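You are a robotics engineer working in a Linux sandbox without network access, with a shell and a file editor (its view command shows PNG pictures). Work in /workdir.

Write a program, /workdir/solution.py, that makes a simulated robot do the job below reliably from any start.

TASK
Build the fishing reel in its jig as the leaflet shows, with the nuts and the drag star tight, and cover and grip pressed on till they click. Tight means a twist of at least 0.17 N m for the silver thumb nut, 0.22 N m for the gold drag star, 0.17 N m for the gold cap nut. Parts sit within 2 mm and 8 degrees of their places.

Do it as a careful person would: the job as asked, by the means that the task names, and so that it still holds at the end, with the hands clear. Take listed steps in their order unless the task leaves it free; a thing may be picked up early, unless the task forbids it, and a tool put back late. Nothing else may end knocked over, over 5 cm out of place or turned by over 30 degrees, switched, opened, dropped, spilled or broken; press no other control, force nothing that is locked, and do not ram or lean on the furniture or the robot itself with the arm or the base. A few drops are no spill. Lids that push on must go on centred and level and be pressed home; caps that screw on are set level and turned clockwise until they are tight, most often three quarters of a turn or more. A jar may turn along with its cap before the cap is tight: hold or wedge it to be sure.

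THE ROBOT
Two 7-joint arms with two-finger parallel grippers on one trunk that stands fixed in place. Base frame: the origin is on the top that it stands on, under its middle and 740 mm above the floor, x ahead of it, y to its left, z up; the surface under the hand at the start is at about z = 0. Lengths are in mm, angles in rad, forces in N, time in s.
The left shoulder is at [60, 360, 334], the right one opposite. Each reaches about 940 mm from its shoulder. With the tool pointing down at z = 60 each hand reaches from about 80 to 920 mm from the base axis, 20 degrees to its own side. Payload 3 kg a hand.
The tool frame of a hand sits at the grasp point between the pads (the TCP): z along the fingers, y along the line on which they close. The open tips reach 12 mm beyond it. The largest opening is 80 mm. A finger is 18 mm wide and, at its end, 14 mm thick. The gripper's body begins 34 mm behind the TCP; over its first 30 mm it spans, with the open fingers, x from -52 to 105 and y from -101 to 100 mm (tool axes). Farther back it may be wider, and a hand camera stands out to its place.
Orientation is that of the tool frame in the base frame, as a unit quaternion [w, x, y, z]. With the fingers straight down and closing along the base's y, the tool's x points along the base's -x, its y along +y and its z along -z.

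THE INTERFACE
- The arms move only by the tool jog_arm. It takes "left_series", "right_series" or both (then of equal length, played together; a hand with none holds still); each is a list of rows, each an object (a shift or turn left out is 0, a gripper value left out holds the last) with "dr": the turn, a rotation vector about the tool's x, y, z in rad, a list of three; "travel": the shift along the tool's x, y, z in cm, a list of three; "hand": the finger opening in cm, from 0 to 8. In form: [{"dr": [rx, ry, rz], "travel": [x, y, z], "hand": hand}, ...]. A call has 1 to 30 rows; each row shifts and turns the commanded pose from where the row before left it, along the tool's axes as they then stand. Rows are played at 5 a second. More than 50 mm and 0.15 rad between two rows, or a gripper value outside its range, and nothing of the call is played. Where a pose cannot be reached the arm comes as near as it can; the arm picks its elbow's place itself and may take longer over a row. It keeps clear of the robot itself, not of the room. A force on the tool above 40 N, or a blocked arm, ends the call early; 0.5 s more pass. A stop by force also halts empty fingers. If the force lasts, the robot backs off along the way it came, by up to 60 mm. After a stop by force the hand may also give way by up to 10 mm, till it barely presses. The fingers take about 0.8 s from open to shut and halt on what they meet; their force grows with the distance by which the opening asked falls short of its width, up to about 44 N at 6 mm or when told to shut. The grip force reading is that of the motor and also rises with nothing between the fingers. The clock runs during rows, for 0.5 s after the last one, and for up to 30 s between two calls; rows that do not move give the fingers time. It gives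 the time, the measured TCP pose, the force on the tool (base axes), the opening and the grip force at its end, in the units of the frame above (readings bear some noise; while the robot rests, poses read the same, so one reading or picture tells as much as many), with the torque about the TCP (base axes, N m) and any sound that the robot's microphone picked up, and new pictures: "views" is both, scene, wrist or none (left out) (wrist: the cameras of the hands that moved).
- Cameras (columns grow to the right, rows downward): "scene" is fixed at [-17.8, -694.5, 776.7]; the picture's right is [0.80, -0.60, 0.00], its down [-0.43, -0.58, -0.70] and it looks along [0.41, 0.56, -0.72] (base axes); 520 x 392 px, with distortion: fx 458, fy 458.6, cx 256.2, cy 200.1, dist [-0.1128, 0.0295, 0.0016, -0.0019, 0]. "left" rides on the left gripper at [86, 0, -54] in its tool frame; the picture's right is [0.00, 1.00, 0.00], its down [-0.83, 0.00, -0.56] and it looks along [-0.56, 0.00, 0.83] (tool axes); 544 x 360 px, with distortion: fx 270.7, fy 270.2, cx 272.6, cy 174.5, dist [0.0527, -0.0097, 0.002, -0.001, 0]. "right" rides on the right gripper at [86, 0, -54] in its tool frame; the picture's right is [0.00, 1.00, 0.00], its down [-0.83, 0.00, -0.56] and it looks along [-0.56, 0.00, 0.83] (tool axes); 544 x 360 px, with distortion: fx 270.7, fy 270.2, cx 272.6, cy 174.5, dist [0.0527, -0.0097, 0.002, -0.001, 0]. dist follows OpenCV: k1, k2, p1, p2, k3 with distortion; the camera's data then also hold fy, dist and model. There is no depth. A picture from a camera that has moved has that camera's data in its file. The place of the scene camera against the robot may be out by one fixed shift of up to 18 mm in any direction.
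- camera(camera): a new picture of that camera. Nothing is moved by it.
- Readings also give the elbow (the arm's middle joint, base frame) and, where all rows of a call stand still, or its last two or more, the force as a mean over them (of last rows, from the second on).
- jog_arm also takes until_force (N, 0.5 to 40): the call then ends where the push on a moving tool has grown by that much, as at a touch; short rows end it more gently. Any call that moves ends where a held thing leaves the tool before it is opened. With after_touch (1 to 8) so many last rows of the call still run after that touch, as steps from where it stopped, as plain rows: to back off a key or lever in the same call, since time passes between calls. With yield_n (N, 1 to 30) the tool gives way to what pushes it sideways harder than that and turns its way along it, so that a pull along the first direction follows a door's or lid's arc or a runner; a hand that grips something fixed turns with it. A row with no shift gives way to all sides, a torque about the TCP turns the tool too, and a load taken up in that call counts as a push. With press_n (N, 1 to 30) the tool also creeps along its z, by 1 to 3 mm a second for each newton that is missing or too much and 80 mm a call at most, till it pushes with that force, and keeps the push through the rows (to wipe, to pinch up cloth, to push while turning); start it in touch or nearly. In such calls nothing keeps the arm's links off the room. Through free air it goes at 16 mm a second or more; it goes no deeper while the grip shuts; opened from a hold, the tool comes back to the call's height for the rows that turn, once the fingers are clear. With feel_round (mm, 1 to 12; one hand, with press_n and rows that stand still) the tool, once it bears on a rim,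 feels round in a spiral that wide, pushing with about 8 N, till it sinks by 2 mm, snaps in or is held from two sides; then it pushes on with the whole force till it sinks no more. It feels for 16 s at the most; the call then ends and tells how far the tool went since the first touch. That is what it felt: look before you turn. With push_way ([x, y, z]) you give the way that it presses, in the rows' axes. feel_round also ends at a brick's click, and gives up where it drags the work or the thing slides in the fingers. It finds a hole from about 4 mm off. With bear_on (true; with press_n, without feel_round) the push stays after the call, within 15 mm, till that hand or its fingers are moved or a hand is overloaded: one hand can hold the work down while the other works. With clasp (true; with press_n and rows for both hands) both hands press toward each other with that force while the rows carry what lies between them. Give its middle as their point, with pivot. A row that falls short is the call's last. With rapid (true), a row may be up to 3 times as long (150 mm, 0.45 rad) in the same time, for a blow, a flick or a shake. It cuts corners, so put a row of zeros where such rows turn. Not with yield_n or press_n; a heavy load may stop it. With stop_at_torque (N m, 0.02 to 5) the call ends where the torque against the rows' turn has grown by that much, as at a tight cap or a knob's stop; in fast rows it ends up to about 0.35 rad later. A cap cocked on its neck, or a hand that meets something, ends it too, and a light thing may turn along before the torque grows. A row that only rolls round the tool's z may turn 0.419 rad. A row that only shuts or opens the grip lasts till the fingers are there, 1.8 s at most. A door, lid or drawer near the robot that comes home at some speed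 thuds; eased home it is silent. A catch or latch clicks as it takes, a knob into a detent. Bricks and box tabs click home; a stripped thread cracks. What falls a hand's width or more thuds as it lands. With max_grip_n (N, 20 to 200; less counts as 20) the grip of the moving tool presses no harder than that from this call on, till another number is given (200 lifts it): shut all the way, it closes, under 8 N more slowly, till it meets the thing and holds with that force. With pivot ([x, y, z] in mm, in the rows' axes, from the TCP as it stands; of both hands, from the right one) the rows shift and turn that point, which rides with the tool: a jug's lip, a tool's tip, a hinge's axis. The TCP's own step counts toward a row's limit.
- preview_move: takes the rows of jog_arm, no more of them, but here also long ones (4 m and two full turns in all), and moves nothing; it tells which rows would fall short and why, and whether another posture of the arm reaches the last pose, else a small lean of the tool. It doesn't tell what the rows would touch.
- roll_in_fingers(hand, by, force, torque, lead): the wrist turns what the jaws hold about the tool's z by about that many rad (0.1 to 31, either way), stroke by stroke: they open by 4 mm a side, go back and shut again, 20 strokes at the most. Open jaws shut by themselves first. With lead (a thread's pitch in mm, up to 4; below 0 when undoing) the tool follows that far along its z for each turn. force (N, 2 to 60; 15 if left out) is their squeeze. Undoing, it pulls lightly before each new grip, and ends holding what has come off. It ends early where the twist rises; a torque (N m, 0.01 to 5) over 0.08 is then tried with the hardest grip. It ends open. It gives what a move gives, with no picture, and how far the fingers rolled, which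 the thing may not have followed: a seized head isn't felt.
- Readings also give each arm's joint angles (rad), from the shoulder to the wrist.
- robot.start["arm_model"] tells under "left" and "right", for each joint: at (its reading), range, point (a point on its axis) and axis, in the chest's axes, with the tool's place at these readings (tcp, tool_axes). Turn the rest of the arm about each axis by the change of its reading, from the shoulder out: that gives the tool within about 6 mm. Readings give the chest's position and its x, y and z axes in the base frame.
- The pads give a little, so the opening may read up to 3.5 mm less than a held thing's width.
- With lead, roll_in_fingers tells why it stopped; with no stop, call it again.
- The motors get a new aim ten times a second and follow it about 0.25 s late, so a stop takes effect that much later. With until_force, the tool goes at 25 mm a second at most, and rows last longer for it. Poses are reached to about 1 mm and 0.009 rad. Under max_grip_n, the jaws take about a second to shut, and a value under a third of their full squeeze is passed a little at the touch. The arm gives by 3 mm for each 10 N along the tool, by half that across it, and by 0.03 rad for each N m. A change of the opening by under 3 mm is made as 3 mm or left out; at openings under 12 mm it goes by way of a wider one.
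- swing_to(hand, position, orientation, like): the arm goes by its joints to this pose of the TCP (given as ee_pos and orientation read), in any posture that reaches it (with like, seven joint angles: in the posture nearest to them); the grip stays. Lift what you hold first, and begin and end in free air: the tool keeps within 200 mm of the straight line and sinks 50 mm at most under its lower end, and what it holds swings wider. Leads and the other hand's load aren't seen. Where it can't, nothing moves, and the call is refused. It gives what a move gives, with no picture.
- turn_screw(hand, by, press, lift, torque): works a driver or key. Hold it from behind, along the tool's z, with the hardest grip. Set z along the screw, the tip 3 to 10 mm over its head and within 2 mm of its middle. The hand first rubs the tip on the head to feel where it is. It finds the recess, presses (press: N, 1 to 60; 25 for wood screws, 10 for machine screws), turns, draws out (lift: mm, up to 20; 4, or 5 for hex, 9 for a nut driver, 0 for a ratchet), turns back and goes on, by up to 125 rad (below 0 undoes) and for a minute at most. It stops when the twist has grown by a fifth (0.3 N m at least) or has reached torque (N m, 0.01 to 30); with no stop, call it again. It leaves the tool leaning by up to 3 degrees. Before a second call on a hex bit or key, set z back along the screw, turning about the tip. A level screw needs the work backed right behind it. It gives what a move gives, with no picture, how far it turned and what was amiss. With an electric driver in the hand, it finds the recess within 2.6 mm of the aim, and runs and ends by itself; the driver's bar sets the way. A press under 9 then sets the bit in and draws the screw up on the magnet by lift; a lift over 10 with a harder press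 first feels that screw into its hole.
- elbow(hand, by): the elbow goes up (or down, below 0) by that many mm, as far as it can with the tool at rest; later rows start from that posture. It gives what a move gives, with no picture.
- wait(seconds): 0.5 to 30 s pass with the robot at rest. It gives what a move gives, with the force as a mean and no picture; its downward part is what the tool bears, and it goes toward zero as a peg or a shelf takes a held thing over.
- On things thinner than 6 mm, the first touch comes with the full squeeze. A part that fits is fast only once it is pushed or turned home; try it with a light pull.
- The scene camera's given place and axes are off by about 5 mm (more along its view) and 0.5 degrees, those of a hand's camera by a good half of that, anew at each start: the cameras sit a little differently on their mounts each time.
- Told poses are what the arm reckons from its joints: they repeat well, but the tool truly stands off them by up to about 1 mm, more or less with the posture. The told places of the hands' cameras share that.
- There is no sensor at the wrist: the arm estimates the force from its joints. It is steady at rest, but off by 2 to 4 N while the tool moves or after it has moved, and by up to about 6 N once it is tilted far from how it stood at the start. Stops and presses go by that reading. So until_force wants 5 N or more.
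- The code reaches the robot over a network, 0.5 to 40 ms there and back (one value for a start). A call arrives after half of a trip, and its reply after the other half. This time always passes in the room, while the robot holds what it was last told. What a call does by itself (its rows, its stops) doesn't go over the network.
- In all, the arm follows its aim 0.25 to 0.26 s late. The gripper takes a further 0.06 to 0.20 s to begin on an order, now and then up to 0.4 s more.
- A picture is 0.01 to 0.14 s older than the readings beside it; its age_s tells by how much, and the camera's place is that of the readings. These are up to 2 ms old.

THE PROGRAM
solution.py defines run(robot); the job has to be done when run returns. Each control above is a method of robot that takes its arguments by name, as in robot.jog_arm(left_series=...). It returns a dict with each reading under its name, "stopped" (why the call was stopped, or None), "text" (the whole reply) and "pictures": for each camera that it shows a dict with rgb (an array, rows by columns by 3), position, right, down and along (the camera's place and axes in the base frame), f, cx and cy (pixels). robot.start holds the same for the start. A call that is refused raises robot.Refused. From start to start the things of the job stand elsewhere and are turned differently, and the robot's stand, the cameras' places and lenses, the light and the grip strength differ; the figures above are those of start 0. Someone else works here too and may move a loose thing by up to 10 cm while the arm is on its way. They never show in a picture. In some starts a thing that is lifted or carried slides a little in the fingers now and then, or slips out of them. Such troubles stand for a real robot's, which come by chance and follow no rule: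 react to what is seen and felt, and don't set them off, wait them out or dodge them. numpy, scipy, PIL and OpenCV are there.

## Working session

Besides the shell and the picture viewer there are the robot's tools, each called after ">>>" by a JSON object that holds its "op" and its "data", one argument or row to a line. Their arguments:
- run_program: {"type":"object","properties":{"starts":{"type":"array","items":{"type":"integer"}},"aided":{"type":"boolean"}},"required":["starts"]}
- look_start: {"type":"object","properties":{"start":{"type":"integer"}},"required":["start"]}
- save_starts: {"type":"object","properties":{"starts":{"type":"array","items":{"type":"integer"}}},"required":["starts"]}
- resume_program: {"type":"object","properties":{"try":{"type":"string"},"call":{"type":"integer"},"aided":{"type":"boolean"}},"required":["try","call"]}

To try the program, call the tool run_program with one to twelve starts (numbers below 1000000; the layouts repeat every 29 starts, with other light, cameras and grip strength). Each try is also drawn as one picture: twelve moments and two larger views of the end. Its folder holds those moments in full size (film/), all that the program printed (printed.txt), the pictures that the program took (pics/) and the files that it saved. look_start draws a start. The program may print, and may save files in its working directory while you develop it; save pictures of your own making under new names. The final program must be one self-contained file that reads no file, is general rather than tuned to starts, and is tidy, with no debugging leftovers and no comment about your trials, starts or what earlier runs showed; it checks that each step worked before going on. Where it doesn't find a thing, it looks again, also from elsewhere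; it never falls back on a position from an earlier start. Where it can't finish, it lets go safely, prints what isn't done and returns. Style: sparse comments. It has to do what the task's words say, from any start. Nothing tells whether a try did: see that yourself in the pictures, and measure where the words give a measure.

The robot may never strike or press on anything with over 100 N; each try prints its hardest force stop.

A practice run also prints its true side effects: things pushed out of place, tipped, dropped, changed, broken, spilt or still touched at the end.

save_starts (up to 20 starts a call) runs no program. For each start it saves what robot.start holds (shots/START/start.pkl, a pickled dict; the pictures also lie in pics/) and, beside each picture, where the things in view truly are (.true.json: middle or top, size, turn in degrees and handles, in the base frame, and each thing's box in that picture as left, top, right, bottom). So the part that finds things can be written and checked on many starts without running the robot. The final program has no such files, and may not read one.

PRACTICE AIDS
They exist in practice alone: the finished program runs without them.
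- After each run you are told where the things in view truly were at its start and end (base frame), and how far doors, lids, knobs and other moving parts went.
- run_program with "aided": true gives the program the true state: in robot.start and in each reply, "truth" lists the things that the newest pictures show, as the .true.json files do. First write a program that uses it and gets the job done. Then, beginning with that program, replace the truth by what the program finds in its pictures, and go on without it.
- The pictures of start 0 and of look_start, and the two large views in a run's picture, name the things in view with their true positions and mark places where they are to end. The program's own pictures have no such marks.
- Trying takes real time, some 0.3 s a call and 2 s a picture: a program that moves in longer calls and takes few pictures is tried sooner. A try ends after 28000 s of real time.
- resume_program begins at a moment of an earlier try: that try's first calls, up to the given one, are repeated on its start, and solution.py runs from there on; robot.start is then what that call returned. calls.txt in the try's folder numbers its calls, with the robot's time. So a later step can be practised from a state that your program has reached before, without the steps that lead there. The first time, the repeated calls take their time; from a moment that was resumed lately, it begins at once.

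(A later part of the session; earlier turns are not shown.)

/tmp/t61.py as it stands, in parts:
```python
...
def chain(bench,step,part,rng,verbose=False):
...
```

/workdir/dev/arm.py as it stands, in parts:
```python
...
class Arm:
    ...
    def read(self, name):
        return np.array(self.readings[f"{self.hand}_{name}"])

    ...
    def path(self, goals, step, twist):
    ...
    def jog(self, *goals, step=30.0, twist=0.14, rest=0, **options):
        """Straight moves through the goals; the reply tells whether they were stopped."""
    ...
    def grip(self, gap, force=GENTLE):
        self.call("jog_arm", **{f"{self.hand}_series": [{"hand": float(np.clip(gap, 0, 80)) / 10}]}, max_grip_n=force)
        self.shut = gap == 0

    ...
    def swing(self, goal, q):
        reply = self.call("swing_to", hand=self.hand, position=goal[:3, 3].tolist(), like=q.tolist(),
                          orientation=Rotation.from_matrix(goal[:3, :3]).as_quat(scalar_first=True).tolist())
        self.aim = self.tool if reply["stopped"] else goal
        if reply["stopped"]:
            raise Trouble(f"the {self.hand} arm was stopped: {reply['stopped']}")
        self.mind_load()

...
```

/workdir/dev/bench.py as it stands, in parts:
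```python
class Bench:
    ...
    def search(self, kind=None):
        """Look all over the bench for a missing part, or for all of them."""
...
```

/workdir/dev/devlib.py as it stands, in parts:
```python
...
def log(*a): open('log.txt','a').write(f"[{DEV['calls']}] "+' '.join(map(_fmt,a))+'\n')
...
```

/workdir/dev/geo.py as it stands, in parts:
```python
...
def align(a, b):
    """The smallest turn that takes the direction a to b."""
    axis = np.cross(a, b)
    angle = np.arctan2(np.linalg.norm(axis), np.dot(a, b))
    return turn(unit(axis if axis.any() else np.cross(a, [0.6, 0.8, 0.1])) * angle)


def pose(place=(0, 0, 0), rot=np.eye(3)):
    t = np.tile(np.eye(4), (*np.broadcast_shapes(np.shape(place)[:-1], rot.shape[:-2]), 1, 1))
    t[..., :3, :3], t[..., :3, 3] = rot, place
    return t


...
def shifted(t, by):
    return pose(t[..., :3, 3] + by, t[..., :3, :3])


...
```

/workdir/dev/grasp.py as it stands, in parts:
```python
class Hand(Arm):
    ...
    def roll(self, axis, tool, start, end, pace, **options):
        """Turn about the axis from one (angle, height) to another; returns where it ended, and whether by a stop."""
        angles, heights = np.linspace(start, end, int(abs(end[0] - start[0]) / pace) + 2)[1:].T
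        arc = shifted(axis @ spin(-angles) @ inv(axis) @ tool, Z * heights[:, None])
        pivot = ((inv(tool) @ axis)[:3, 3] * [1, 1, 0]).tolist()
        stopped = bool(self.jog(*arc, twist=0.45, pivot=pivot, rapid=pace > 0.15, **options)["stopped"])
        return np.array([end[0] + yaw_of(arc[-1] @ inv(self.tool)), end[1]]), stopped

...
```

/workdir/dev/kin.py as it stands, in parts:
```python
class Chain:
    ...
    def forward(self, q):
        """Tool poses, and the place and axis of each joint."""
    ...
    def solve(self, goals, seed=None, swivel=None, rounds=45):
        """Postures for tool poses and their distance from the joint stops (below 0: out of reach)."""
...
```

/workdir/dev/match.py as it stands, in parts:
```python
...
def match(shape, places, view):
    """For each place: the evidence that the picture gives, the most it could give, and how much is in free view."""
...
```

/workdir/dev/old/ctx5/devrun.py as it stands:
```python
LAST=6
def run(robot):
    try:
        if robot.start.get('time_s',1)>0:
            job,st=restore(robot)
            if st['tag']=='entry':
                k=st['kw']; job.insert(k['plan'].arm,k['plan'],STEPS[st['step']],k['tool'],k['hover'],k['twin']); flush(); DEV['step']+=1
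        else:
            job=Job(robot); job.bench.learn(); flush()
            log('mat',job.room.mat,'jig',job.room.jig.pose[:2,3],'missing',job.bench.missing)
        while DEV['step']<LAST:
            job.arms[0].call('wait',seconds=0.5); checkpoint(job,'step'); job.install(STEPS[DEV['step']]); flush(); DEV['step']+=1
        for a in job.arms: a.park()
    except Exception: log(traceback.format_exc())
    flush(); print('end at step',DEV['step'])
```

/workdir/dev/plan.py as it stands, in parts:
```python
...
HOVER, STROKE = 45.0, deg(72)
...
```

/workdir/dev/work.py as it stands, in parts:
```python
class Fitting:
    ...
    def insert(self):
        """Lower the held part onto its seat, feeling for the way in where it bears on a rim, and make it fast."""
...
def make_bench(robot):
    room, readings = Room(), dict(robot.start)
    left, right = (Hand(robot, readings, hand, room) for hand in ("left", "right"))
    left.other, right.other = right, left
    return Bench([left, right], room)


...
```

```bash
cd /workdir; sed -n 156,190p runs/028_start38/log.txt | cut -c1-230; echo ...; sed -n 208,217p runs/028_start38/log.txt | cut -c1-230; awk '$1>=566 && $1<=596' runs/028_start38/trace.txt | cut -c1-260
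```

```text
[540] == STEP 7 nut t 847.00 real 1587.23 cpu 156.16 MB 446
[545] plan nut (411.04 76.10 7.06) 0.00 <-0.0 -0.1 -0.1 y148.0 t0> True 0.50 left drop 0.00 hold (0.00 0.00 16.50) lean 0.00 cpu 0.37
[555]   there? 0.77 0.62 1.00 False 0
[555]   pick shift (-0.07 -0.63 0.18) tilt 0.00 <0.0 0.5 -0.2 y148.0 t0> q (0.70 2.00) (0.33 0.29 0.49 0.26)
[558]   gap 24.10 25 21.10 (0.12 -0.30 -0.36) (-0.10 1.00 2.00)
[559]    held (-0.39 0.08 -0.75) px 2.34 (0.64 0.57 0.56 0.41) true <-0.2 -0.2 0.2 y148.0 t0>
[565]    held (0.06 -0.06 0.01) px 0.31 (0.59 0.07 0.06 0.03) true <-0.0 0.6 -0.1 y-45.0 t0>
[565]   host frame (-0.02 0.40 0.00) (0.06 0.09 0.28) (0.21 0.16 0.19 0.12 0.13) yaw -4.86 <0.5 1.4 -0.3 y-93.0 t0>
[567]    held (0.11 -0.08 0.19) px 0.65 (0.59 0.08 0.07 0.07) true <0.0 0.5 -0.2 y-45.0 t0>
[568]    lower 8.84 (-0.40 -0.90 2.10) True {'head pan, tilt': [0.204, 1.201]}
[570]    felt (1.31 0.88) (4.40 0.90 1.00)
[572]    lower 6.24 (1.10 1.30 2.40) True {'head pan, tilt': [0.204, 1.201]}
[573]   inserted (1.61 0.98 6.24) drop 0.00 inside 7.80
[573]   screw (0.00 72.00) 6.60 (0.97 0.01 0.06 2.71 -0.01 0.41 0.43)
[578]    stroke 0.00 72.23 False 0.20 24.40 17.80 (6.80 1.60 2.90) -0.08 3.10 (((267.00 10.00 115.00) -117.00 0))
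[583]    stroke 0.00 71.41 False 0.40 24.10 18.10 (5.60 5.70 3.80) -0.11 5.90 (((265.00 8.00 115.00) 175.00 2))
[588]    stroke 0.00 72.39 False 0.60 24.10 17.20 (5.10 2.00 3.10) -0.07 5.00 (((265.00 8.00 115.00) 128.00 2))
[592]    stroke 0.00 72.07 False 0.80 23.90 18.20 (3.00 1.90 3.20) -0.09 5.60 
[596]    stroke 0.00 71.66 False 1.00 24.40 17.50 (8.60 5.60 4.00) 0.04 4.40 
[600]    stroke 0.00 72.23 False 1.20 24.10 17.20 (6.00 2.40 2.00) -0.06 4.90 
[604]    stroke 0.00 71.82 False 1.40 24.20 17.00 (4.40 2.80 1.70) 0.03 4.20 
[608]    stroke 0.00 71.98 False 1.60 23.90 21.10 (6.50 4.10 3.60) -0.06 4.70 
[612]    stroke 0.00 72.23 False 1.80 23.90 18.10 (6.70 2.20 3.40) -0.01 3.60 
[616]    stroke 0.00 71.73 False 2.00 24.40 17.40 (7.80 3.10 3.40) -0.11 3.90 
[621]    stroke 0.00 71.73 False 2.20 24.10 17.30 (5.80 4.60 3.90) -0.23 4.40 
[626]    stroke 0.00 71.73 False 2.40 24.10 17.50 (7.10 3.20 1.10) -0.04 3.70 
[631]    stroke 0.00 71.73 False 2.60 23.90 17.30 (7.20 3.70 0.10) 0.19 3.30 
[636]    stroke 0.00 71.98 False 2.80 23.90 21.40 (6.10 3.90 1.40) -0.02 3.60 
[641]    stroke 0.00 71.73 False 3.00 24.40 17.10 (7.40 2.20 2.30) -0.07 3.20 
[646]    stroke 0.00 71.66 False 3.20 24.20 17.30 (7.60 4.00 0.80) -0.08 2.80 
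[651]    stroke 0.00 71.66 False 3.39 23.80 21.10 (7.10 2.70 1.40) -0.14 2.80 
[656]    stroke 0.00 71.73 False 3.59 23.90 18.00 (3.90 3.40 4.00) -0.10 2.90 
[661]    stroke 0.00 71.73 False 3.79 24.40 17.40 (6.70 2.60 0.80) -0.09 2.00 
[666]    stroke 0.00 71.57 False 3.99 24.40 17.20 (8.20 2.80 1.70) 0.03 2.30 
[671]    stroke 0.00 71.66 False 4.19 24.20 17.50 (7.60 3.60 1.00) -0.08 2.10 
...
[759]    stroke 0.00 71.98 False 7.70 23.80 36.10 (8.40 4.30 1.50) 0.00 0.20 (((264.00 6.00 111.00) -83.00 4))
[764]    stroke 0.00 72.55 False 7.90 23.90 36.30 (8.40 5.40 1.60) -0.01 0.40 (((265.00 7.00 111.00) -99.00 3))
[769]    stroke 0.00 71.98 False 8.10 23.80 36.50 (6.10 4.70 5.30) 0.10 0.30 (((264.00 6.00 111.00) -121.00 3))
[774]    stroke 0.00 72.39 False 8.30 23.90 36.10 (7.20 3.80 1.90) -0.07 -0.10 (((265.00 7.00 111.00) -160.00 2))
[779]    stroke 0.00 71.73 False 8.50 23.90 35.80 (6.80 4.50 2.60) 0.02 0.20 (((264.00 5.00 111.00) 173.00 4))
[784]    stroke 0.00 72.23 False 8.70 23.80 36.00 (8.30 3.00 1.20) 0.03 0.00 (((266.00 8.00 111.00) 140.00 2))
[789]    stroke 0.00 71.98 False 8.90 23.80 36.10 (6.00 2.40 3.70) 0.01 0.70 (((263.00 5.00 111.00) 130.00 4))
[795]    stroke 0.00 71.57 False 9.10 23.90 36.00 (8.60 4.40 0.00) 0.01 -0.40 (((268.00 9.00 110.00) 66.00 1))
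[803]   host frame (-0.31 0.20 -0.20) (0.01 -0.08 3.11) (0.22 0.20 0.25 0.19 0.23) yaw -1.74 <-0.2 0.2 -0.1 y-91.0 t0>
[803]   check (1.27 3.80 5.97 7.56) (0.66 0.49 0.31 0.23) 0 (0.23 -0.10 1.27) true <0.9 0.0 0.0 y66.0 t0>
566 883.2 left jog_arm {'left_series': 5, 'until_force': '10'} -> (265.60 9.60 136.70) q (0.98 -0.02 0.06 2.71 0.00 0.45 0.43) F (0.00 -0.90 0.90) gap 23.9 {'head pan, tilt': [0.204, 1.201]} 
568 885.3 left jog_arm {'left_series': 9, 'until_force': '8'} -> (266.10 9.50 127.40) q (0.98 0.01 0.06 2.71 -0.00 0.42 0.44) F (-0.40 -0.90 2.10) gap 24.1 {'head pan, tilt': [0.204, 1.201]} stopped in row 8 (left hand): the force on the tool changed by as muc
569 886.2 left jog_arm {'left_series': 2} -> (266.30 9.50 127.20) q (0.98 0.01 0.06 2.71 -0.01 0.42 0.44) F (-1.50 1.50 8.30) gap 23.9 {'head pan, tilt': [0.204, 1.201]} 
570 888.1 left jog_arm {'left_series': 4} -> (267.20 10.70 124.90) q (0.97 0.01 0.06 2.71 -0.01 0.41 0.44) F (4.40 0.90 1.00) gap 24.1 {'head pan, tilt': [0.204, 1.201]} 
571 888.8 left jog_arm {'left_series': 1} -> (267.50 10.80 124.80) q (0.97 0.01 0.06 2.71 -0.00 0.41 0.43) F (2.30 1.90 2.30) gap 24.1 {'head pan, tilt': [0.204, 1.201]} 
572 889.9 left jog_arm {'left_series': 4, 'until_force': '8'} -> (267.50 10.80 124.80) q (0.97 0.01 0.06 2.71 -0.01 0.41 0.43) F (1.10 1.30 2.40) gap 24.1 {'head pan, tilt': [0.204, 1.201]} stopped in row 3 (left hand): the force on the tool changed by as much
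573 890.9 left jog_arm {'left_series': 2} -> (267.50 10.80 124.80) q (0.97 0.01 0.06 2.71 -0.01 0.41 0.43) F (-0.20 3.00 7.70) gap 24.1 {'head pan, tilt': [0.204, 1.201]} 
574 892.7 left jog_arm {'left_series': 1, 'max_grip_n': '20'} -> (267.50 10.80 124.80) q (0.97 0.01 0.06 2.71 -0.01 0.41 0.44) F (0.80 0.90 1.90) gap 33.0 {'head pan, tilt': [0.204, 1.201]} 
575 893.4 left jog_arm {'left_series': 1, 'pivot': '(0.00 -0.00 0.00)', 'rapid': 'True'} -> (265.60 9.40 121.80) q (0.97 0.02 0.07 2.71 0.01 0.41 0.41) F (0.50 -0.80 2.40) gap 33.0 {'head pan, tilt': [0.204, 1.201]} 
576 894.9 left jog_arm {'left_series': 1, 'max_grip_n': '20'} -> (266.80 10.90 121.30) q (0.97 0.02 0.07 2.71 0.01 0.41 0.42) F (2.30 3.10 2.30) gap 24.4 {'head pan, tilt': [0.204, 1.201]} 
577 896.1 left jog_arm {'left_series': 3, 'pivot': '(0.00 -0.00 0.00)', 'rapid': 'True'} -> (267.40 10.80 121.30) q (0.92 0.02 0.11 2.71 -0.01 0.41 -0.83) F (6.80 1.60 2.90) gap 24.4 {'head pan, tilt': [0.204, 1.201]} 
579 898.1 left jog_arm {'left_series': 1, 'max_grip_n': '20'} -> (267.90 11.20 121.20) q (0.92 0.02 0.12 2.71 -0.01 0.41 -0.83) F (0.80 -2.20 2.30) gap 33.3 {'head pan, tilt': [0.204, 1.201]} 
580 899.4 left jog_arm {'left_series': 4, 'pivot': '(0.00 -0.00 0.00)', 'rapid': 'True'} -> (263.80 8.60 123.90) q (0.92 0.02 0.12 2.71 -0.01 0.41 0.45) F (0.30 -0.30 1.00) gap 33.3 {'head pan, tilt': [0.204, 1.201]} 
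581 900.8 left jog_arm {'left_series': 1, 'max_grip_n': '20'} -> (264.90 10.00 124.00) q (0.92 0.01 0.12 2.71 -0.02 0.41 0.46) F (4.20 5.80 2.20) gap 24.1 {'head pan, tilt': [0.204, 1.201]} 
582 901.9 left jog_arm {'left_series': 3, 'pivot': '(0.00 -0.00 0.00)', 'rapid': 'True'} -> (265.80 9.60 124.10) q (0.88 0.02 0.16 2.71 -0.02 0.41 -0.80) F (5.60 5.70 3.80) gap 24.1 {'head pan, tilt': [0.204, 1.201]} 
584 903.7 left jog_arm {'left_series': 1, 'max_grip_n': '20'} -> (265.70 10.30 123.80) q (0.88 0.01 0.16 2.71 -0.02 0.41 -0.80) F (-1.10 -0.70 0.80) gap 33.0 {'head pan, tilt': [0.204, 1.201]} 
585 904.8 left jog_arm {'left_series': 3, 'pivot': '(0.00 -0.00 0.00)', 'rapid': 'True'} -> (264.30 7.60 123.00) q (0.88 0.02 0.16 2.71 0.01 0.41 0.42) F (0.90 -0.10 0.60) gap 33.0 {'head pan, tilt': [0.204, 1.201]} 
586 906.1 left jog_arm {'left_series': 1, 'max_grip_n': '20'} -> (265.00 9.20 123.20) q (0.88 0.02 0.16 2.70 -0.00 0.43 0.43) F (5.00 6.60 2.20) gap 24.1 {'head pan, tilt': [0.204, 1.201]} 
587 907.2 left jog_arm {'left_series': 3, 'pivot': '(0.00 -0.00 0.00)', 'rapid': 'True'} -> (265.90 9.60 123.20) q (0.83 0.02 0.20 2.71 -0.01 0.42 -0.83) F (5.10 2.00 3.10) gap 24.1 {'head pan, tilt': [0.204, 1.201]} 
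589 909.0 left jog_arm {'left_series': 1, 'max_grip_n': '20'} -> (266.80 10.20 123.00) q (0.83 0.02 0.20 2.71 0.00 0.41 -0.84) F (-0.80 -0.70 2.00) gap 33.0 {'head pan, tilt': [0.204, 1.201]} 
590 910.3 left jog_arm {'left_series': 4, 'pivot': '(0.00 -0.00 0.00)', 'rapid': 'True'} -> (263.30 7.80 123.40) q (0.84 0.02 0.20 2.71 -0.02 0.42 0.46) F (1.80 -0.30 1.70) gap 33.5 {'head pan, tilt': [0.204, 1.201]} 
591 911.6 left jog_arm {'left_series': 1, 'max_grip_n': '20'} -> (264.20 9.00 123.80) q (0.84 0.02 0.20 2.71 -0.02 0.42 0.45) F (4.50 3.50 2.00) gap 23.9 {'head pan, tilt': [0.204, 1.201]} 
592 912.9 left jog_arm {'left_series': 3, 'pivot': '(0.00 -0.00 0.00)', 'rapid': 'True'} -> (264.00 7.70 123.80) q (0.80 0.02 0.24 2.71 -0.02 0.41 -0.81) F (3.00 1.90 3.20) gap 23.9 {'head pan, tilt': [0.204, 1.201]} 
593 914.6 left jog_arm {'left_series': 1, 'max_grip_n': '20'} -> (264.20 7.80 123.70) q (0.80 0.02 0.24 2.71 -0.01 0.41 -0.81) F (-0.30 -0.50 1.10) gap 33.0 {'head pan, tilt': [0.204, 1.201]} 
594 915.7 left jog_arm {'left_series': 3, 'pivot': '(0.00 -0.00 0.00)', 'rapid': 'True'} -> (265.30 9.50 122.60) q (0.81 0.02 0.23 2.71 -0.01 0.41 0.45) F (-0.40 0.30 1.30) gap 33.0 {'head pan, tilt': [0.204, 1.201]} 
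595 917.1 left jog_arm {'left_series': 1, 'max_grip_n': '20'} -> (265.60 10.00 122.60) q (0.81 0.02 0.23 2.71 -0.01 0.41 0.44) F (2.00 4.50 1.00) gap 24.4 {'head pan, tilt': [0.204, 1.201]} 
596 918.2 left jog_arm {'left_series': 3, 'pivot': '(0.00 -0.00 0.00)', 'rapid': 'True'} -> (267.20 10.30 122.60) q (0.76 0.02 0.27 2.71 -0.02 0.41 -0.81) F (8.60 5.60 4.00) gap 24.4 {'head pan, tilt': [0.204, 1.201]} 
```

```bash
cd /workdir; cat > /tmp/t70.py <<'E'
import re,sys,numpy as np
np.set_printoptions(suppress=True,precision=1,linewidth=200)
def tr(run):
    T={}
    for l in open(f'runs/{run}/trace.txt'):
        m=re.match(r'(\d+) (\S+) (\w+) (\w+) (\{.*?\}) -> \((.*?)\) q \((.*?)\) F \((.*?)\) gap (\S+)',l)
        if m: T[int(m[1])]=dict(n=int(m[1]),hand=m[3],name=m[4],o=m[5],p=np.array(m[6].split(),float),q=np.array(m[7].split(),float),F=np.array(m[8].split(),float),gap=float(m[9]),stop='stopped' in l)
    return T
if __name__=='__main__':
  for run in sys.argv[1:]:
    T=tr(run); L=open(f'runs/{run}/log.txt').read().split('\n')
    for i,l in enumerate(L):
        if ' screw (' in l:
            n=int(l[1:l.index(']')]); off=np.array(re.search(r'inserted \((.*?)\)',L[i-1])[1].split(),float)
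            tgt=(T[n]['p']-off)[:2]
            j=i+1
            while 'stroke' in L[j] or 'push' in L[j]: j+=1
            end=int(L[j-1][1:L[j-1].index(']')])
            S=[T[k] for k in range(n+1,end+1) if k in T]
            cmd=T[n]['p'][:2].copy(); out=[];Fs=[]
            for a,b,c,d in zip(S,S[1:],S[2:],S[3:]):
                if 'max_grip' in a['o'] and 'pivot' in b['o'] and 'max_grip' in c['o'] and c['gap']<b['gap']-3:
                    cmd+=tgt-a['p'][:2]; out.append(b['p'][:2]-cmd); Fs.append(np.r_[(c['F']-b['F'])[:2],d['F'][:2],b['p'][:2]-tgt])
            out=np.array(out);Fs=np.array(Fs)
            print(run,n,T[n]['hand'],'gap',T[n]['gap'],'felt',off[:2],'q2',T[n]['q'][1],'n',len(out))
            if len(out): print('   drift',out[:24:4].ravel(),'| meanF close,end, free err',Fs.mean(0),'sd',Fs.std(0))
E
python3 /tmp/t70.py 028_start38 028_start29 028_start37 028_start43
```

```text
028_start38 403 right gap 23.9 felt [0.  0.6] q2 0.21 n 30
   drift [-0.3 -0.3 -1.1  0.3 -0.9  0.1 -2.1  0.9 -1.4  1.1 -2.9  1.8] | meanF close,end, free err [ 0.2  0.8 -1.4  1.6  0.   0.2] sd [1.  1.5 1.1 1.5 0.5 0.3]
028_start38 573 left gap 24.1 felt [1.6 1. ] q2 0.01 n 28
   drift [-0.3 -0.4  0.5 -0.1  0.5 -0.3  4.1  1.4  3.8  0.3  6.3  2.1] | meanF close,end, free err [ 3.9  4.4  6.8  3.5 -2.4 -1.5] sd [1.3 1.4 1.4 1.2 0.7 0.5]
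028_start38 1108 right gap 51.0 felt [-0.2  0.4] q2 0.05 n 8
   drift [ -5.1  -7.5  24.2 -50.4] | meanF close,end, free err [ 0.7  0.2 -4.  -1.  -4.  -5.2] sd [1.2 1.6 2.7 1.5 0.6 2. ]
028_start38 1335 left gap 23.9 felt [ 0.7 -1.1] q2 -0.26 n 7
   drift [-1.1  0.2 -2.7 -0.9] | meanF close,end, free err [-0.9 -2.2  0.8 -1.  -0.1  0.1] sd [1.5 1.  1.5 2.7 0.4 0.3]
028_start29 525 right gap 24.2 felt [0.  0.5] q2 0.12 n 30
   drift [  0.2  -1.3   1.2  -3.4   2.7  -5.5   4.   -7.9   5.2 -10.3   6.6 -12.1] | meanF close,end, free err [ 0.3  0.6 -0.6  1.1  0.3 -0.6] sd [0.8 1.  0.8 1.5 0.3 0.5]
028_start29 719 left gap 24.2 felt [0.2 0.1] q2 0.12 n 35
   drift [-0.2 -0.1  0.2 -0.8  0.3 -0.9  4.4  0.9  4.4  1.   7.3  2.4] | meanF close,end, free err [ 2.1  3.9  3.3  2.9 -1.9 -1.6] sd [1.3 1.9 2.4 1.7 1.2 1. ]
028_start29 1258 left gap 50.8 felt [-0.1 -0.3] q2 -0.07 n 0
028_start29 1374 left gap 50.8 felt [-0.1 -0.4] q2 -0.05 n 2
   drift [3.8 8.4] | meanF close,end, free err [ 0.  -0.4 -3.5  1.8  2.2  9.9] sd [0.5 0.1 1.2 1.1 1.6 1.5]
028_start29 1402 left gap 50.8 felt [-0.7 -2.8] q2 -0.04 n 5
   drift [ 7.7  2.3  7.8 -5.7] | meanF close,end, free err [-0.9 -4.7 -2.  -4.   8.9  3.5] sd [1.7 2.2 1.2 1.6 0.7 1. ]
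028_start29 1483 left gap 50.8 felt [-0.4 -0.2] q2 -0.07 n 2
   drift [ 0.5 -0.3] | meanF close,end, free err [-2.5 -0.3 -1.4  3.5  0.3 -0.4] sd [1.3 0.1 1.2 0.6 0.3 0.2]
028_start29 1706 left gap 23.8 felt [ 0.1 -0.5] q2 -0.15 n 0
028_start37 472 right gap 24.1 felt [-0.5  0.3] q2 0.22 n 30
   drift [ 0.5 -0.7  0.7 -1.6  1.2 -2.5  1.7 -3.3  1.2 -4.2  2.  -5. ] | meanF close,end, free err [ 0.   0.5 -1.9  1.1  0.1 -0.3] sd [0.7 1.1 1.1 1.6 0.4 0.4]
028_start37 663 left gap 24.4 felt [0.  0.3] q2 0.02 n 33
   drift [ 0.2 -0.5  1.2 -1.1  3.1 -1.4  4.6 -1.9  5.7 -3.   8.6 -1.5] | meanF close,end, free err [ 2.8  4.2  4.1  2.9 -2.1 -1.6] sd [1.4 1.7 2.  1.6 1.1 0.8]
028_start37 1200 left gap 51.0 felt [-0.3 -0.1] q2 -0.18 n 2
   drift [3.2 7.3] | meanF close,end, free err [-1.4  0.8 -7.6  0.7  1.6  9.5] sd [1.4 0.8 1.3 1.6 1.5 2.2]
028_start37 1228 left gap 51.0 felt [-0.2 -0.1] q2 -0.17 n 5
   drift [  4.9   7.4 -26.6  48.9] | meanF close,end, free err [ 0.1 -0.  -5.6  1.9  5.2  8.7] sd [0.3 0.3 1.9 0.7 0.6 0.8]
028_start37 1266 left gap 51.0 felt [-0.4  0.1] q2 -0.18 n 1
   drift [0.4 0.1] | meanF close,end, free err [-0.5  3.3 -6.  -0.7  0.3  0.2] sd [0. 0. 0. 0. 0. 0.]
028_start37 1432 left gap 24.1 felt [-0.4 -0.2] q2 -0.27 n 8
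   drift [ 0.5  0.1  0.2 -0.1] | meanF close,end, free err [-0.5 -1.9 -4.7 -2.6  0.3  0.2] sd [0.7 1.1 2.4 0.9 0.5 0.4]
028_start43 380 right gap 23.9 felt [-0.3 -0.4] q2 0.32 n 32
   drift [-0.4  1.1 -1.6  3.1 -2.9  6.3 -5.4  8.7 -6.2 11.4 -8.  14.5] | meanF close,end, free err [ 0.5  0.1  2.7  1.7 -0.3  0.9] sd [1.  0.6 1.5 1.2 0.3 0.4]
028_start43 563 left gap 24.1 felt [ 0.1 -0.2] q2 -0.08 n 31
   drift [ 0.4 -0.   0.4 -0.   0.8 -0.5  1.5 -0.8  0.8 -1.3  2.3 -1.1] | meanF close,end, free err [ 0.8  0.6  2.   0.5 -0.1 -0.2] sd [1.4 1.5 2.6 1.5 0.6 0.4]
```

```bash
cd /workdir/dev; cat build.sh devrun.py exp.py; cat > exp.py <<'E'
def run(robot):
    bench = make_bench(robot)
    left, right = bench.arms
    left.jog(shifted(left.tool, Z * 100))
    arm = left
    q = np.array([0.97, 0.01, 0.06, 2.71, -0.01, 0.41, 0.43])
    tool = pose(arm.chain.forward(q)[0][0][:3, 3] + Z * 70, align(arm.chain.forward(q)[0][0][:3, 2], -Z) @ arm.chain.forward(q)[0][0][:3, :3])
    tool[:2, 3] += (30, 30)
    up = shifted(tool, Z * 120)
    arm.swing(up, arm.chain.solve(up[None], q)[0][0])
    arm.grip(30)
    arm.jog(tool)
    axis = pose(tool[:3, 3])
    def rep(tag): print(tag, arm.tool[:3, 3] - tool[:3, 3], np.round(arm.joints, 3).tolist(), arm.read("contact_force"))
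    rep("start")
    A, B = np.array([0.0, 0]), np.array([STROKE, 0])
    for mode in ("plain", "grip", "slow"):
        for k in range(4):
            if mode == "grip": arm.grip(0); rep(" close")
            arm.roll(axis, tool, A, B, 0.13 if mode == "slow" else 0.42); rep(mode + " fwd ")
            if mode == "grip": arm.grip(30); rep(" open ")
            arm.roll(axis, tool, B, A, 0.42); rep(mode + " back")
E
./build.sh devlib exp
```

```text
#!/bin/bash
cd /workdir/dev; : > ../solution.py
for f in geo shape parts steps view hand kin room arm match find scout plan grasp bench work "$@"; do cat $f.py >> ../solution.py; printf '\n\n' >> ../solution.py; done
python3 -m py_compile ../solution.py
LAST=19
def run(robot):
    bench=None
    try:
        if robot.start.get('time_s',1)>0: bench=restore(robot)
        else:
            bench=make_bench(robot); bench.learn(); flush()
            log('mat',bench.room.mat,'jig',bench.room.jig.pose[:2,3],'missing',bench.missing,os.getcwd())
        while DEV['step']<LAST:
            checkpoint(bench); Fitting(STEPS[DEV['step']],bench).complete(); flush(); DEV['step']+=1
        checkpoint(bench)
    except Exception: log(traceback.format_exc())
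    flush(); print('end at step',DEV['step'])
    for a in bench.arms: retire(a)
    log('END',DEV['step'],time.time()-DEV['t0'])
def run(robot):
    try:
        job,st=restore(robot); k=st['kw']
        if st['tag']=='entry': job.insert(k['plan'].arm,k['plan'],STEPS[st['step']],k['tool'],k['hover'],k['twin']); flush(); DEV['step']+=1
        while DEV['step']<19:
            job.arms[0].call('wait',seconds=0.5); checkpoint(job,'step'); job.install(STEPS[DEV['step']]); flush(); DEV['step']+=1
        job.arms[0].call('wait',seconds=0.5); checkpoint(job,'step')
    except Exception: log(traceback.format_exc())
    flush()
```

>>> {"op": "run_program", "data": {
  "starts": [9]
}}

```text
start 9: the program ran to its end; ended at 52 s after 36 calls; force stops 0; side effects: none; picture: runs/029_start9/film.png
truly, at the start (base frame, mm): brass spool bush middle [340.0, 385.0, 18.0], turned -21.0 degrees; green braid spool middle [207.0, 366.0, 46.0], turned 134.0 degrees; frame pillar middle [283.0, 310.0, 42.0], turned -90.0 degrees; frame pillar middle [283.0, 255.0, 42.0], turned -90.0 degrees; reel head plate middle [393.0, 177.0, 48.0], turned 104.0 degrees; steel pinion middle [158.0, -28.0, 6.0], turned -97.0 degrees; brass main gear middle [145.0, 78.0, 5.0], turned 13.0 degrees; black drag washer middle [345.0, -82.0, 19.0], turned -88.0 degrees; steel drag washer middle [347.0, -152.0, 20.0], turned -88.0 degrees; black drag washer middle [349.0, -222.0, 19.0], turned -88.0 degrees; flanged drag sleeve middle [202.0, -71.0, 9.0], turned -109.0 degrees; crank arm middle [443.0, -395.0, 9.0], turned 134.0 degrees; silver thumb nut middle [411.0, 76.0, 7.0], turned 148.0 degrees; silver thumb nut middle [396.0, 284.0, 17.0], turned -157.0 degrees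; black gear cover middle [278.0, -193.0, 23.0], turned 96.0 degrees; gold drag star middle [428.0, -232.0, 16.0], turned -41.0 degrees
truly, at the end (base frame, mm): green braid spool middle [207.0, 366.0, 46.0], turned 134.0 degrees; frame pillar middle [283.0, 310.0, 42.0], turned -90.0 degrees; reel head plate middle [393.0, 177.0, 48.0], turned 104.0 degrees; steel pinion middle [158.0, -28.0, 6.0], turned -97.0 degrees; brass main gear middle [145.0, 78.0, 5.0], turned 13.0 degrees; black drag washer middle [345.0, -82.0, 19.0], turned -88.0 degrees; steel drag washer middle [347.0, -152.0, 20.0], turned -88.0 degrees; black drag washer middle [349.0, -222.0, 19.0], turned -88.0 degrees; flanged drag sleeve middle [202.0, -71.0, 9.0], turned -109.0 degrees; crank arm middle [443.0, -395.0, 9.0], turned 134.0 degrees; silver thumb nut middle [411.0, 76.0, 7.0], turned 148.0 degrees; black gear cover middle [278.0, -193.0, 23.0], turned 96.0 degrees; gold drag star middle [428.0, -232.0, 16.0], turned -41.0 degrees; gold cap nut middle [284.0, -356.0, 17.0], turned -138.0 degrees; black crank grip middle [202.0, -323.0, 16.0], turned 95.0 degrees; reel tail plate middle [285.0, 50.0, 62.0], turned -90.0 degrees
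72, -0.206, -0.047, 2.702, -0.014, 0.649, -0.932] [-1.1 -0.8  0.6]
plain back [ 0.32  0.01 -0.47] [0.862, -0.208, 0.068, 2.704, 0.024, 0.646, 0.304] [-0.5  0.4  0.8]
 close [ 0.22  0.01 -0.17] [0.862, -0.209, 0.066, 2.705, 0.024, 0.646, 0.297] [-0.8  0.2  0.3]
grip fwd  [ 0.12  0.01 -0.27] [0.986, -0.208, -0.063, 2.702, -0.017, 0.649, -0.93] [ 0.3 -0.4  1. ]
 open  [ 0.12  0.01 -0.37] [0.984, -0.208, -0.061, 2.702, -0.017, 0.649, -0.929] [0.  0.3 0.9]
grip back [ 0.42  0.31 -0.47] [0.883, -0.209, 0.045, 2.705, 0.017, 0.644, 0.309] [-0.1 -0.4  0.2]
 close [ 0.32 -0.49 -0.07] [0.883, -0.208, 0.045, 2.704, 0.019, 0.646, 0.302] [-0.5 -0.2 -0.1]
grip fwd  [ 0.22 -0.49 -0.17] [1.005, -0.208, -0.082, 2.702, -0.024, 0.649, -0.93] [-1.2 -1.2 -1.2]
 open  [ 0.22 -0.49 -0.27] [1.004, -0.208, -0.08, 2.702, -0.023, 0.649, -0.918] [-0.6 -1.1 -0.7]
grip back [ 0.22 -0.09 -0.37] [0.84, -0.209, 0.093, 2.705, 0.035, 0.644, 0.3] [-0.7  0.7  0.4]
 close [ 0.22 -0.09 -0.47] [0.841, -0.209, 0.091, 2.705, 0.035, 0.644, 0.291] [-0.9  0.7  0.4]
grip fwd  [ 0.12 -0.19 -0.07] [1.026, -0.208, -0.105, 2.702, -0.031, 0.649, -0.922] [ 0.  -0.1  0.5]
 open  [ 0.12 -0.19 -0.17] [1.025, -0.208, -0.103, 2.702, -0.031, 0.649, -0.92] [0.1 0.  0.1]
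grip back [ 0.12 -0.19 -0.27] [0.859, -0.209, 0.072, 2.705, 0.028, 0.644, 0.302] [0.8 0.7 0.2]
 close [ 0.12 -0.19 -0.37] [0.86, -0.209, 0.07, 2.705, 0.028, 0.642, 0.295] [ 0.9  0.6 -0.1]
grip fwd  [-0.48  0.01  0.03] [0.983, -0.209, -0.058, 2.705, -0.023, 0.646, -0.927] [-0.8 -0.6 -0.6]
 open  [-0.18  0.01  0.43] [0.981, -0.211, -0.058, 2.704, -0.019, 0.648, -0.925] [-0.5 -0.6 -0.6]
grip back [0.02 0.31 0.33] [0.874, -0.209, 0.054, 2.705, 0.014, 0.646, 0.316] [-0.4 -0.4 -0.3]
slow fwd  [0.02 0.31 0.03] [1.0, -0.209, -0.077, 2.704, -0.026, 0.646, -0.925] [-0.9  0.5 -0.1]
slow back [-0.18  0.11 -0.07] [0.834, -0.209, 0.098, 2.705, 0.03, 0.646, 0.304] [-0.7  0.5  0. ]
slow fwd  [-0.38  0.01 -0.37] [1.018, -0.209, -0.094, 2.705, -0.033, 0.644, -0.918] [ 0.8 -0.5  0.2]
slow back [-0.18  0.21  0.53] [0.85, -0.211, 0.08, 2.705, 0.024, 0.648, 0.307] [-0.6 -0.1  0.1]
slow fwd  [-0.28  0.11  0.23] [0.977, -0.209, -0.052, 2.704, -0.017, 0.648, -0.93] [-1.2  0.   0.1]
slow back [-0.18  0.21  0.03] [0.871, -0.209, 0.059, 2.705, 0.017, 0.646, 0.312] [ 0.2 -0.7 -0.2]
slow fwd  [-0.28  0.11 -0.17] [0.997, -0.209, -0.073, 2.705, -0.023, 0.646, -0.925] [-0.3 -0.2  1.1]
slow back [-0.38  0.11 -0.37] [0.831, -0.209, 0.101, 2.705, 0.033, 0.644, 0.298] [ 0.7 -0.1  0.1]
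```

```bash
cd /workdir; cat > /tmp/t71.py <<'E'
import sys; sys.path.insert(0,'/tmp')
from t70 import *
run,n,m=sys.argv[1],int(sys.argv[2]),int(sys.argv[3]); T=tr(run); t=T[n]['p']
row=''
for k in range(n,m):
    if k in T:
        c=T[k]; tag='open ' if 'max_grip' in c['o'] and c['gap']>30 else 'close' if 'max_grip' in c['o'] else 'back' if c['gap']>30 else 'fwd'
        if tag=='open ': print(row); row=''
        row+=f"{tag} {(c['p']-t)[0]:4.1f} {(c['p']-t)[1]:4.1f} F{c['F'][0]:4.0f}{c['F'][1]:3.0f} | "
E
python3 /tmp/t71.py 028_start29 719 800; echo; python3 /tmp/t71.py 028_start37 663 720; echo; python3 /tmp/t71.py 028_start43 563 610;  echo; python3 /tmp/t71.py 028_start29 525 560; grep -A4 "^\[719\]\|^\[663\]" runs/028_start{29,37}/log.txt | grep stroke | cut -c1-200
```

```text
fwd  0.0  0.0 F   0  2 | 
open  -0.2  0.1 F  -0  1 | back -0.2 -0.3 F  -1 -0 | close -0.2 -0.3 F  -1  1 | fwd  1.6  0.7 F   5  3 | 
open   2.0  1.1 F   0 -2 | back -2.4 -2.0 F  -1  1 | close -1.1 -0.1 F   2  1 | fwd -0.3 -0.6 F   5  4 | 
open  -0.1 -0.7 F   0 -1 | back -2.8 -1.4 F  -1 -1 | close -1.8  0.0 F   1  3 | fwd -0.8 -0.4 F   4  3 | 
open  -1.0 -0.4 F  -2 -0 | back -1.7 -1.6 F  -2  2 | close -0.6  0.1 F   0  3 | fwd  0.5 -0.1 F   4  5 | 
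open   0.7 -0.2 F  -2 -1 | back -2.4 -1.4 F  -0  0 | close -1.5 -0.3 F   2  4 | fwd  0.1 -0.2 F   4  6 | 
open   2.0  1.7 F   0 -0 | back -4.7 -2.3 F   2  1 | close -3.9 -1.7 F   4  3 | fwd -2.6 -2.4 F   4  2 | 
open  -1.9 -1.6 F  -0  0 | back -2.8 -1.7 F  -1 -1 | close -2.0 -0.4 F   2  5 | fwd -0.7 -0.2 F   5  2 | 
open  -0.4 -0.1 F   0 -0 | back -2.6 -1.6 F  -0 -2 | close -2.0 -0.2 F   2  4 | fwd -0.9 -1.1 F   4  4 | 
open  -0.3 -0.9 F  -1 -1 | back -2.7 -1.2 F   0  0 | close -1.9  0.1 F   3  3 | fwd -0.6  0.1 F   3  3 | 
open   0.3  0.5 F  -0 -1 | back -3.4 -1.7 F   0 -2 | close -2.1 -0.6 F   1  4 | fwd -1.2 -0.5 F   2  3 | 
open   0.3  0.6 F  -0 -2 | back -3.3 -2.6 F  -1 -0 | close -2.0 -1.4 F   2  2 | fwd -1.7 -1.6 F   6  6 | 
open  -1.4 -1.0 F   0 -2 | back -1.9 -1.5 F  -1 -2 | back -0.6  0.1 F  -2 -1 | close -0.5  0.3 F  -2  2 | fwd  0.9  0.8 F   2  6 | 
open   1.0  0.9 F  -0  2 | back -1.3 -1.0 F   0 -0 | close -0.3  0.1 F   2  4 | fwd  0.3 -0.1 F   4  3 | 
open   1.0  0.8 F   0 -1 | back -2.2 -2.8 F  -1 -1 | close -1.4 -0.9 F   0  1 | fwd -1.1 -0.4 F   2  3 | 
open   0.5  0.1 F  -0 -0 | back -3.0 -2.7 F  -1  0 | close -2.2 -1.3 F   1  4 | fwd -1.8 -1.1 F   4  1 | 
open  -0.7 -0.3 F  -1 -1 | back -2.7 -2.4 F  -1 -0 | close -1.1 -0.7 F   3  5 | fwd -0.9 -1.9 F   4  4 | 
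open  -0.5 -0.8 F  -1  1 | back -2.8 -1.8 F  -1 -1 | close -1.1 -0.5 F   4  4 | fwd -0.8 -0.9 F   4  3 | 
open  -0.3  0.3 F  -3 -0 | back -2.2 -2.6 F  -3  1 | close -1.2 -1.2 F   1  6 | fwd -0.7 -1.3 F   4  3 | 

fwd  0.0  0.0 F  -3  3 | 
open   0.0  0.0 F  -2  1 | back  0.2 -0.8 F  -2  1 | close  0.5 -0.3 F  -2  1 | fwd  1.4  0.0 F   0  2 | 
open   1.5  0.1 F  -2 -2 | back -0.9 -1.5 F  -1  0 | close -0.4 -0.3 F   2  4 | fwd  0.7  0.0 F   5  4 | 
open   1.6  0.7 F  -0 -1 | back -2.2 -2.4 F  -1  0 | close -0.9 -1.0 F   4  5 | fwd -0.2 -1.3 F   4  3 | 
open   0.8 -0.2 F  -2 -2 | back -2.3 -2.5 F  -2 -0 | close -1.4 -1.0 F   2  6 | fwd -0.6 -1.5 F   4  5 | 
open   0.3 -0.9 F  -2 -0 | back -3.1 -2.4 F  -3 -0 | close -1.5 -1.1 F  -0  5 | fwd -0.6 -1.7 F   3  3 | 
open   0.1 -1.1 F  -1 -2 | back -2.5 -1.9 F  -2 -1 | close -1.6 -0.7 F   0  2 | fwd  0.0 -1.0 F   5  2 | 
open   0.7 -0.3 F  -2 -1 | back -2.6 -2.0 F  -1 -0 | close -1.7 -0.7 F   1  5 | fwd -0.2 -1.0 F   4  3 | 
open   0.7 -0.4 F  -3 -0 | back -2.9 -1.4 F  -2  0 | close -1.9 -0.7 F   0  5 | fwd -0.9 -1.3 F   5  3 | 
open  -0.2 -0.9 F  -3 -0 | back -2.6 -1.3 F  -1 -1 | close -1.7 -0.1 F   1  2 | fwd  0.0 -0.8 F   4  4 | 
open   0.6  0.0 F  -2 -0 | back -2.9 -1.5 F  -2  0 | close -1.8 -0.3 F   1  6 | fwd -1.0 -1.3 F   6  4 | 
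open  -0.2 -0.6 F  -1  0 | back -2.6 -1.8 F  -2 -1 | close -1.8 -0.7 F   0  4 | fwd  0.0 -0.6 F   4  4 | 
open   0.3 -0.4 F  -2 -1 | back -2.5 -1.8 F  -2  0 | close -1.4 -0.4 F   0  6 | fwd -0.4 -0.6 F   4  4 | 
open  -0.3 -0.4 F  -2  0 | back -1.6 -1.7 F  -1 -0 | close -0.8 -0.4 F   2  3 | fwd  0.3 -0.6 F   5  3 | 

fwd  0.0  0.0 F  -1  0 | 
open   0.0  0.0 F   1 -2 | back  0.3  0.2 F   2 -1 | close  0.2  0.7 F   3 -2 | fwd  0.2  0.6 F   0 -0 | 
open   0.3  0.5 F   2 -2 | back -0.8  0.1 F   1 -2 | close -0.7  0.3 F   1 -2 | fwd  0.1  0.7 F   5  1 | 
open   0.2  0.7 F   1 -1 | back -0.4 -0.7 F  -1 -0 | close -0.1 -0.2 F   3  0 | fwd -0.1 -0.2 F   3  1 | 
open  -0.1 -0.2 F   0 -1 | back -0.6  0.1 F   1  0 | close -0.3  0.4 F   1  2 | fwd  0.2  0.2 F   3  2 | 
open  -0.8  0.1 F   0 -0 | back  0.2  0.1 F   0  1 | close  0.2  0.0 F  -0  1 | fwd  0.1 -0.1 F   1 -1 | 
open   0.1 -0.1 F   1 -1 | back -0.1  0.6 F   0 -2 | close  0.0  0.2 F   0 -2 | fwd  0.5  0.4 F   1  2 | 
open   0.5  0.4 F   1  2 | back -0.1  0.2 F  -1  0 | close -0.1  0.2 F  -2  0 | fwd  0.2  0.4 F   4  2 | 
open  -0.8  0.0 F   0  0 | back  0.7  0.4 F   0 -2 | close  0.6  0.2 F   1 -2 | fwd  0.4  0.1 F   2 -1 | 
open   0.4  0.0 F   2 -1 | back  0.1  0.5 F   0 -1 | back  0.2  0.2 F   0 -0 | close  0.3  0.1 F  -0 -0 | fwd  0.3  0.1 F  -1 -0 | 
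open   0.3  0.1 F  -1 -1 | back  0.0  0.2 F  -0 -1 | close  0.1  0.2 F  -0 -0 | fwd  0.2  0.4 F   0  1 | 

fwd  0.0  0.0 F  -2 -4 | 
open   0.0 -0.1 F   0 -0 | back  0.2 -1.7 F   0  0 | close  0.6 -1.4 F   1  0 | fwd -0.1 -1.1 F  -1  3 | 
open   0.0 -2.2 F  -0 -1 | back  0.5 -0.2 F  -0 -1 | close  0.5 -0.2 F  -0 -1 | fwd  0.9 -0.2 F  -0 -1 | 
open   0.9 -0.2 F  -1  0 | back  0.4 -1.4 F  -1  0 | close  0.1 -1.0 F   1  2 | fwd  0.1 -0.9 F  -1  0 | 
open   0.1 -0.9 F  -0 -0 | back  0.4 -1.5 F  -1 -0 | close  0.6 -1.2 F  -1  0 | fwd  0.0 -1.0 F  -1 -1 | 
open   0.1 -1.0 F  -0 -2 | back  0.0 -1.3 F   1  0 | close  0.2 -1.1 F   0  0 | fwd  0.1 -0.9 F  -1  2 | 
open   0.3 -2.0 F   1 -0 | back  0.6 -0.1 F  -1 -1 | close  0.6 -0.1 F  -1 -0 | fwd  0.5 -0.1 F  -0 -2 | 
open   0.5 -0.1 F  -0 -1 | back  0.3 -1.3 F   1 -1 | close  0.3 -1.2 F   1 -0 | fwd -0.1 -0.9 F  -2  3 | 
runs/028_start29/log.txt-[724]    stroke 0.00 72.19 False 0.20 24.20 17.30 (4.90 2.60 -1.50) 0.12 6.00 (((270.00 -42.00 115.00) -113.00 0))
runs/028_start29/log.txt-[729]    stroke 0.00 71.38 False 0.40 24.20 17.60 (4.90 3.70 0.60) -0.04 5.10 (((268.00 -44.00 115.00) 176.00 2))
runs/028_start29/log.txt-[734]    stroke 0.00 72.03 False 0.60 24.00 17.40 (4.30 2.80 -0.20) 0.06 5.30 (((267.00 -44.00 115.00) 105.00 2))
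runs/028_start29/log.txt-[738]    stroke 0.00 72.35 False 0.80 24.20 17.80 (3.60 5.00 -1.30) 0.03 4.90 
runs/028_start37/log.txt-[668]    stroke 0.00 72.05 False 0.20 24.40 18.30 (0.40 2.40 1.70) -0.01 3.30 (((268.00 10.00 115.00) 120.00 0))
runs/028_start37/log.txt-[673]    stroke 0.00 71.72 False 0.40 23.80 17.70 (5.30 3.90 3.10) -0.06 5.30 (((267.00 10.00 114.00) 48.00 1))
runs/028_start37/log.txt-[678]    stroke 0.00 71.72 False 0.60 24.10 18.00 (3.90 2.90 4.70) 0.06 5.50 (((266.00 8.00 114.00) -25.00 2))
runs/028_start37/log.txt-[682]    stroke 0.00 72.11 False 0.80 24.10 17.60 (3.70 5.10 4.20) 0.00 4.70 
```

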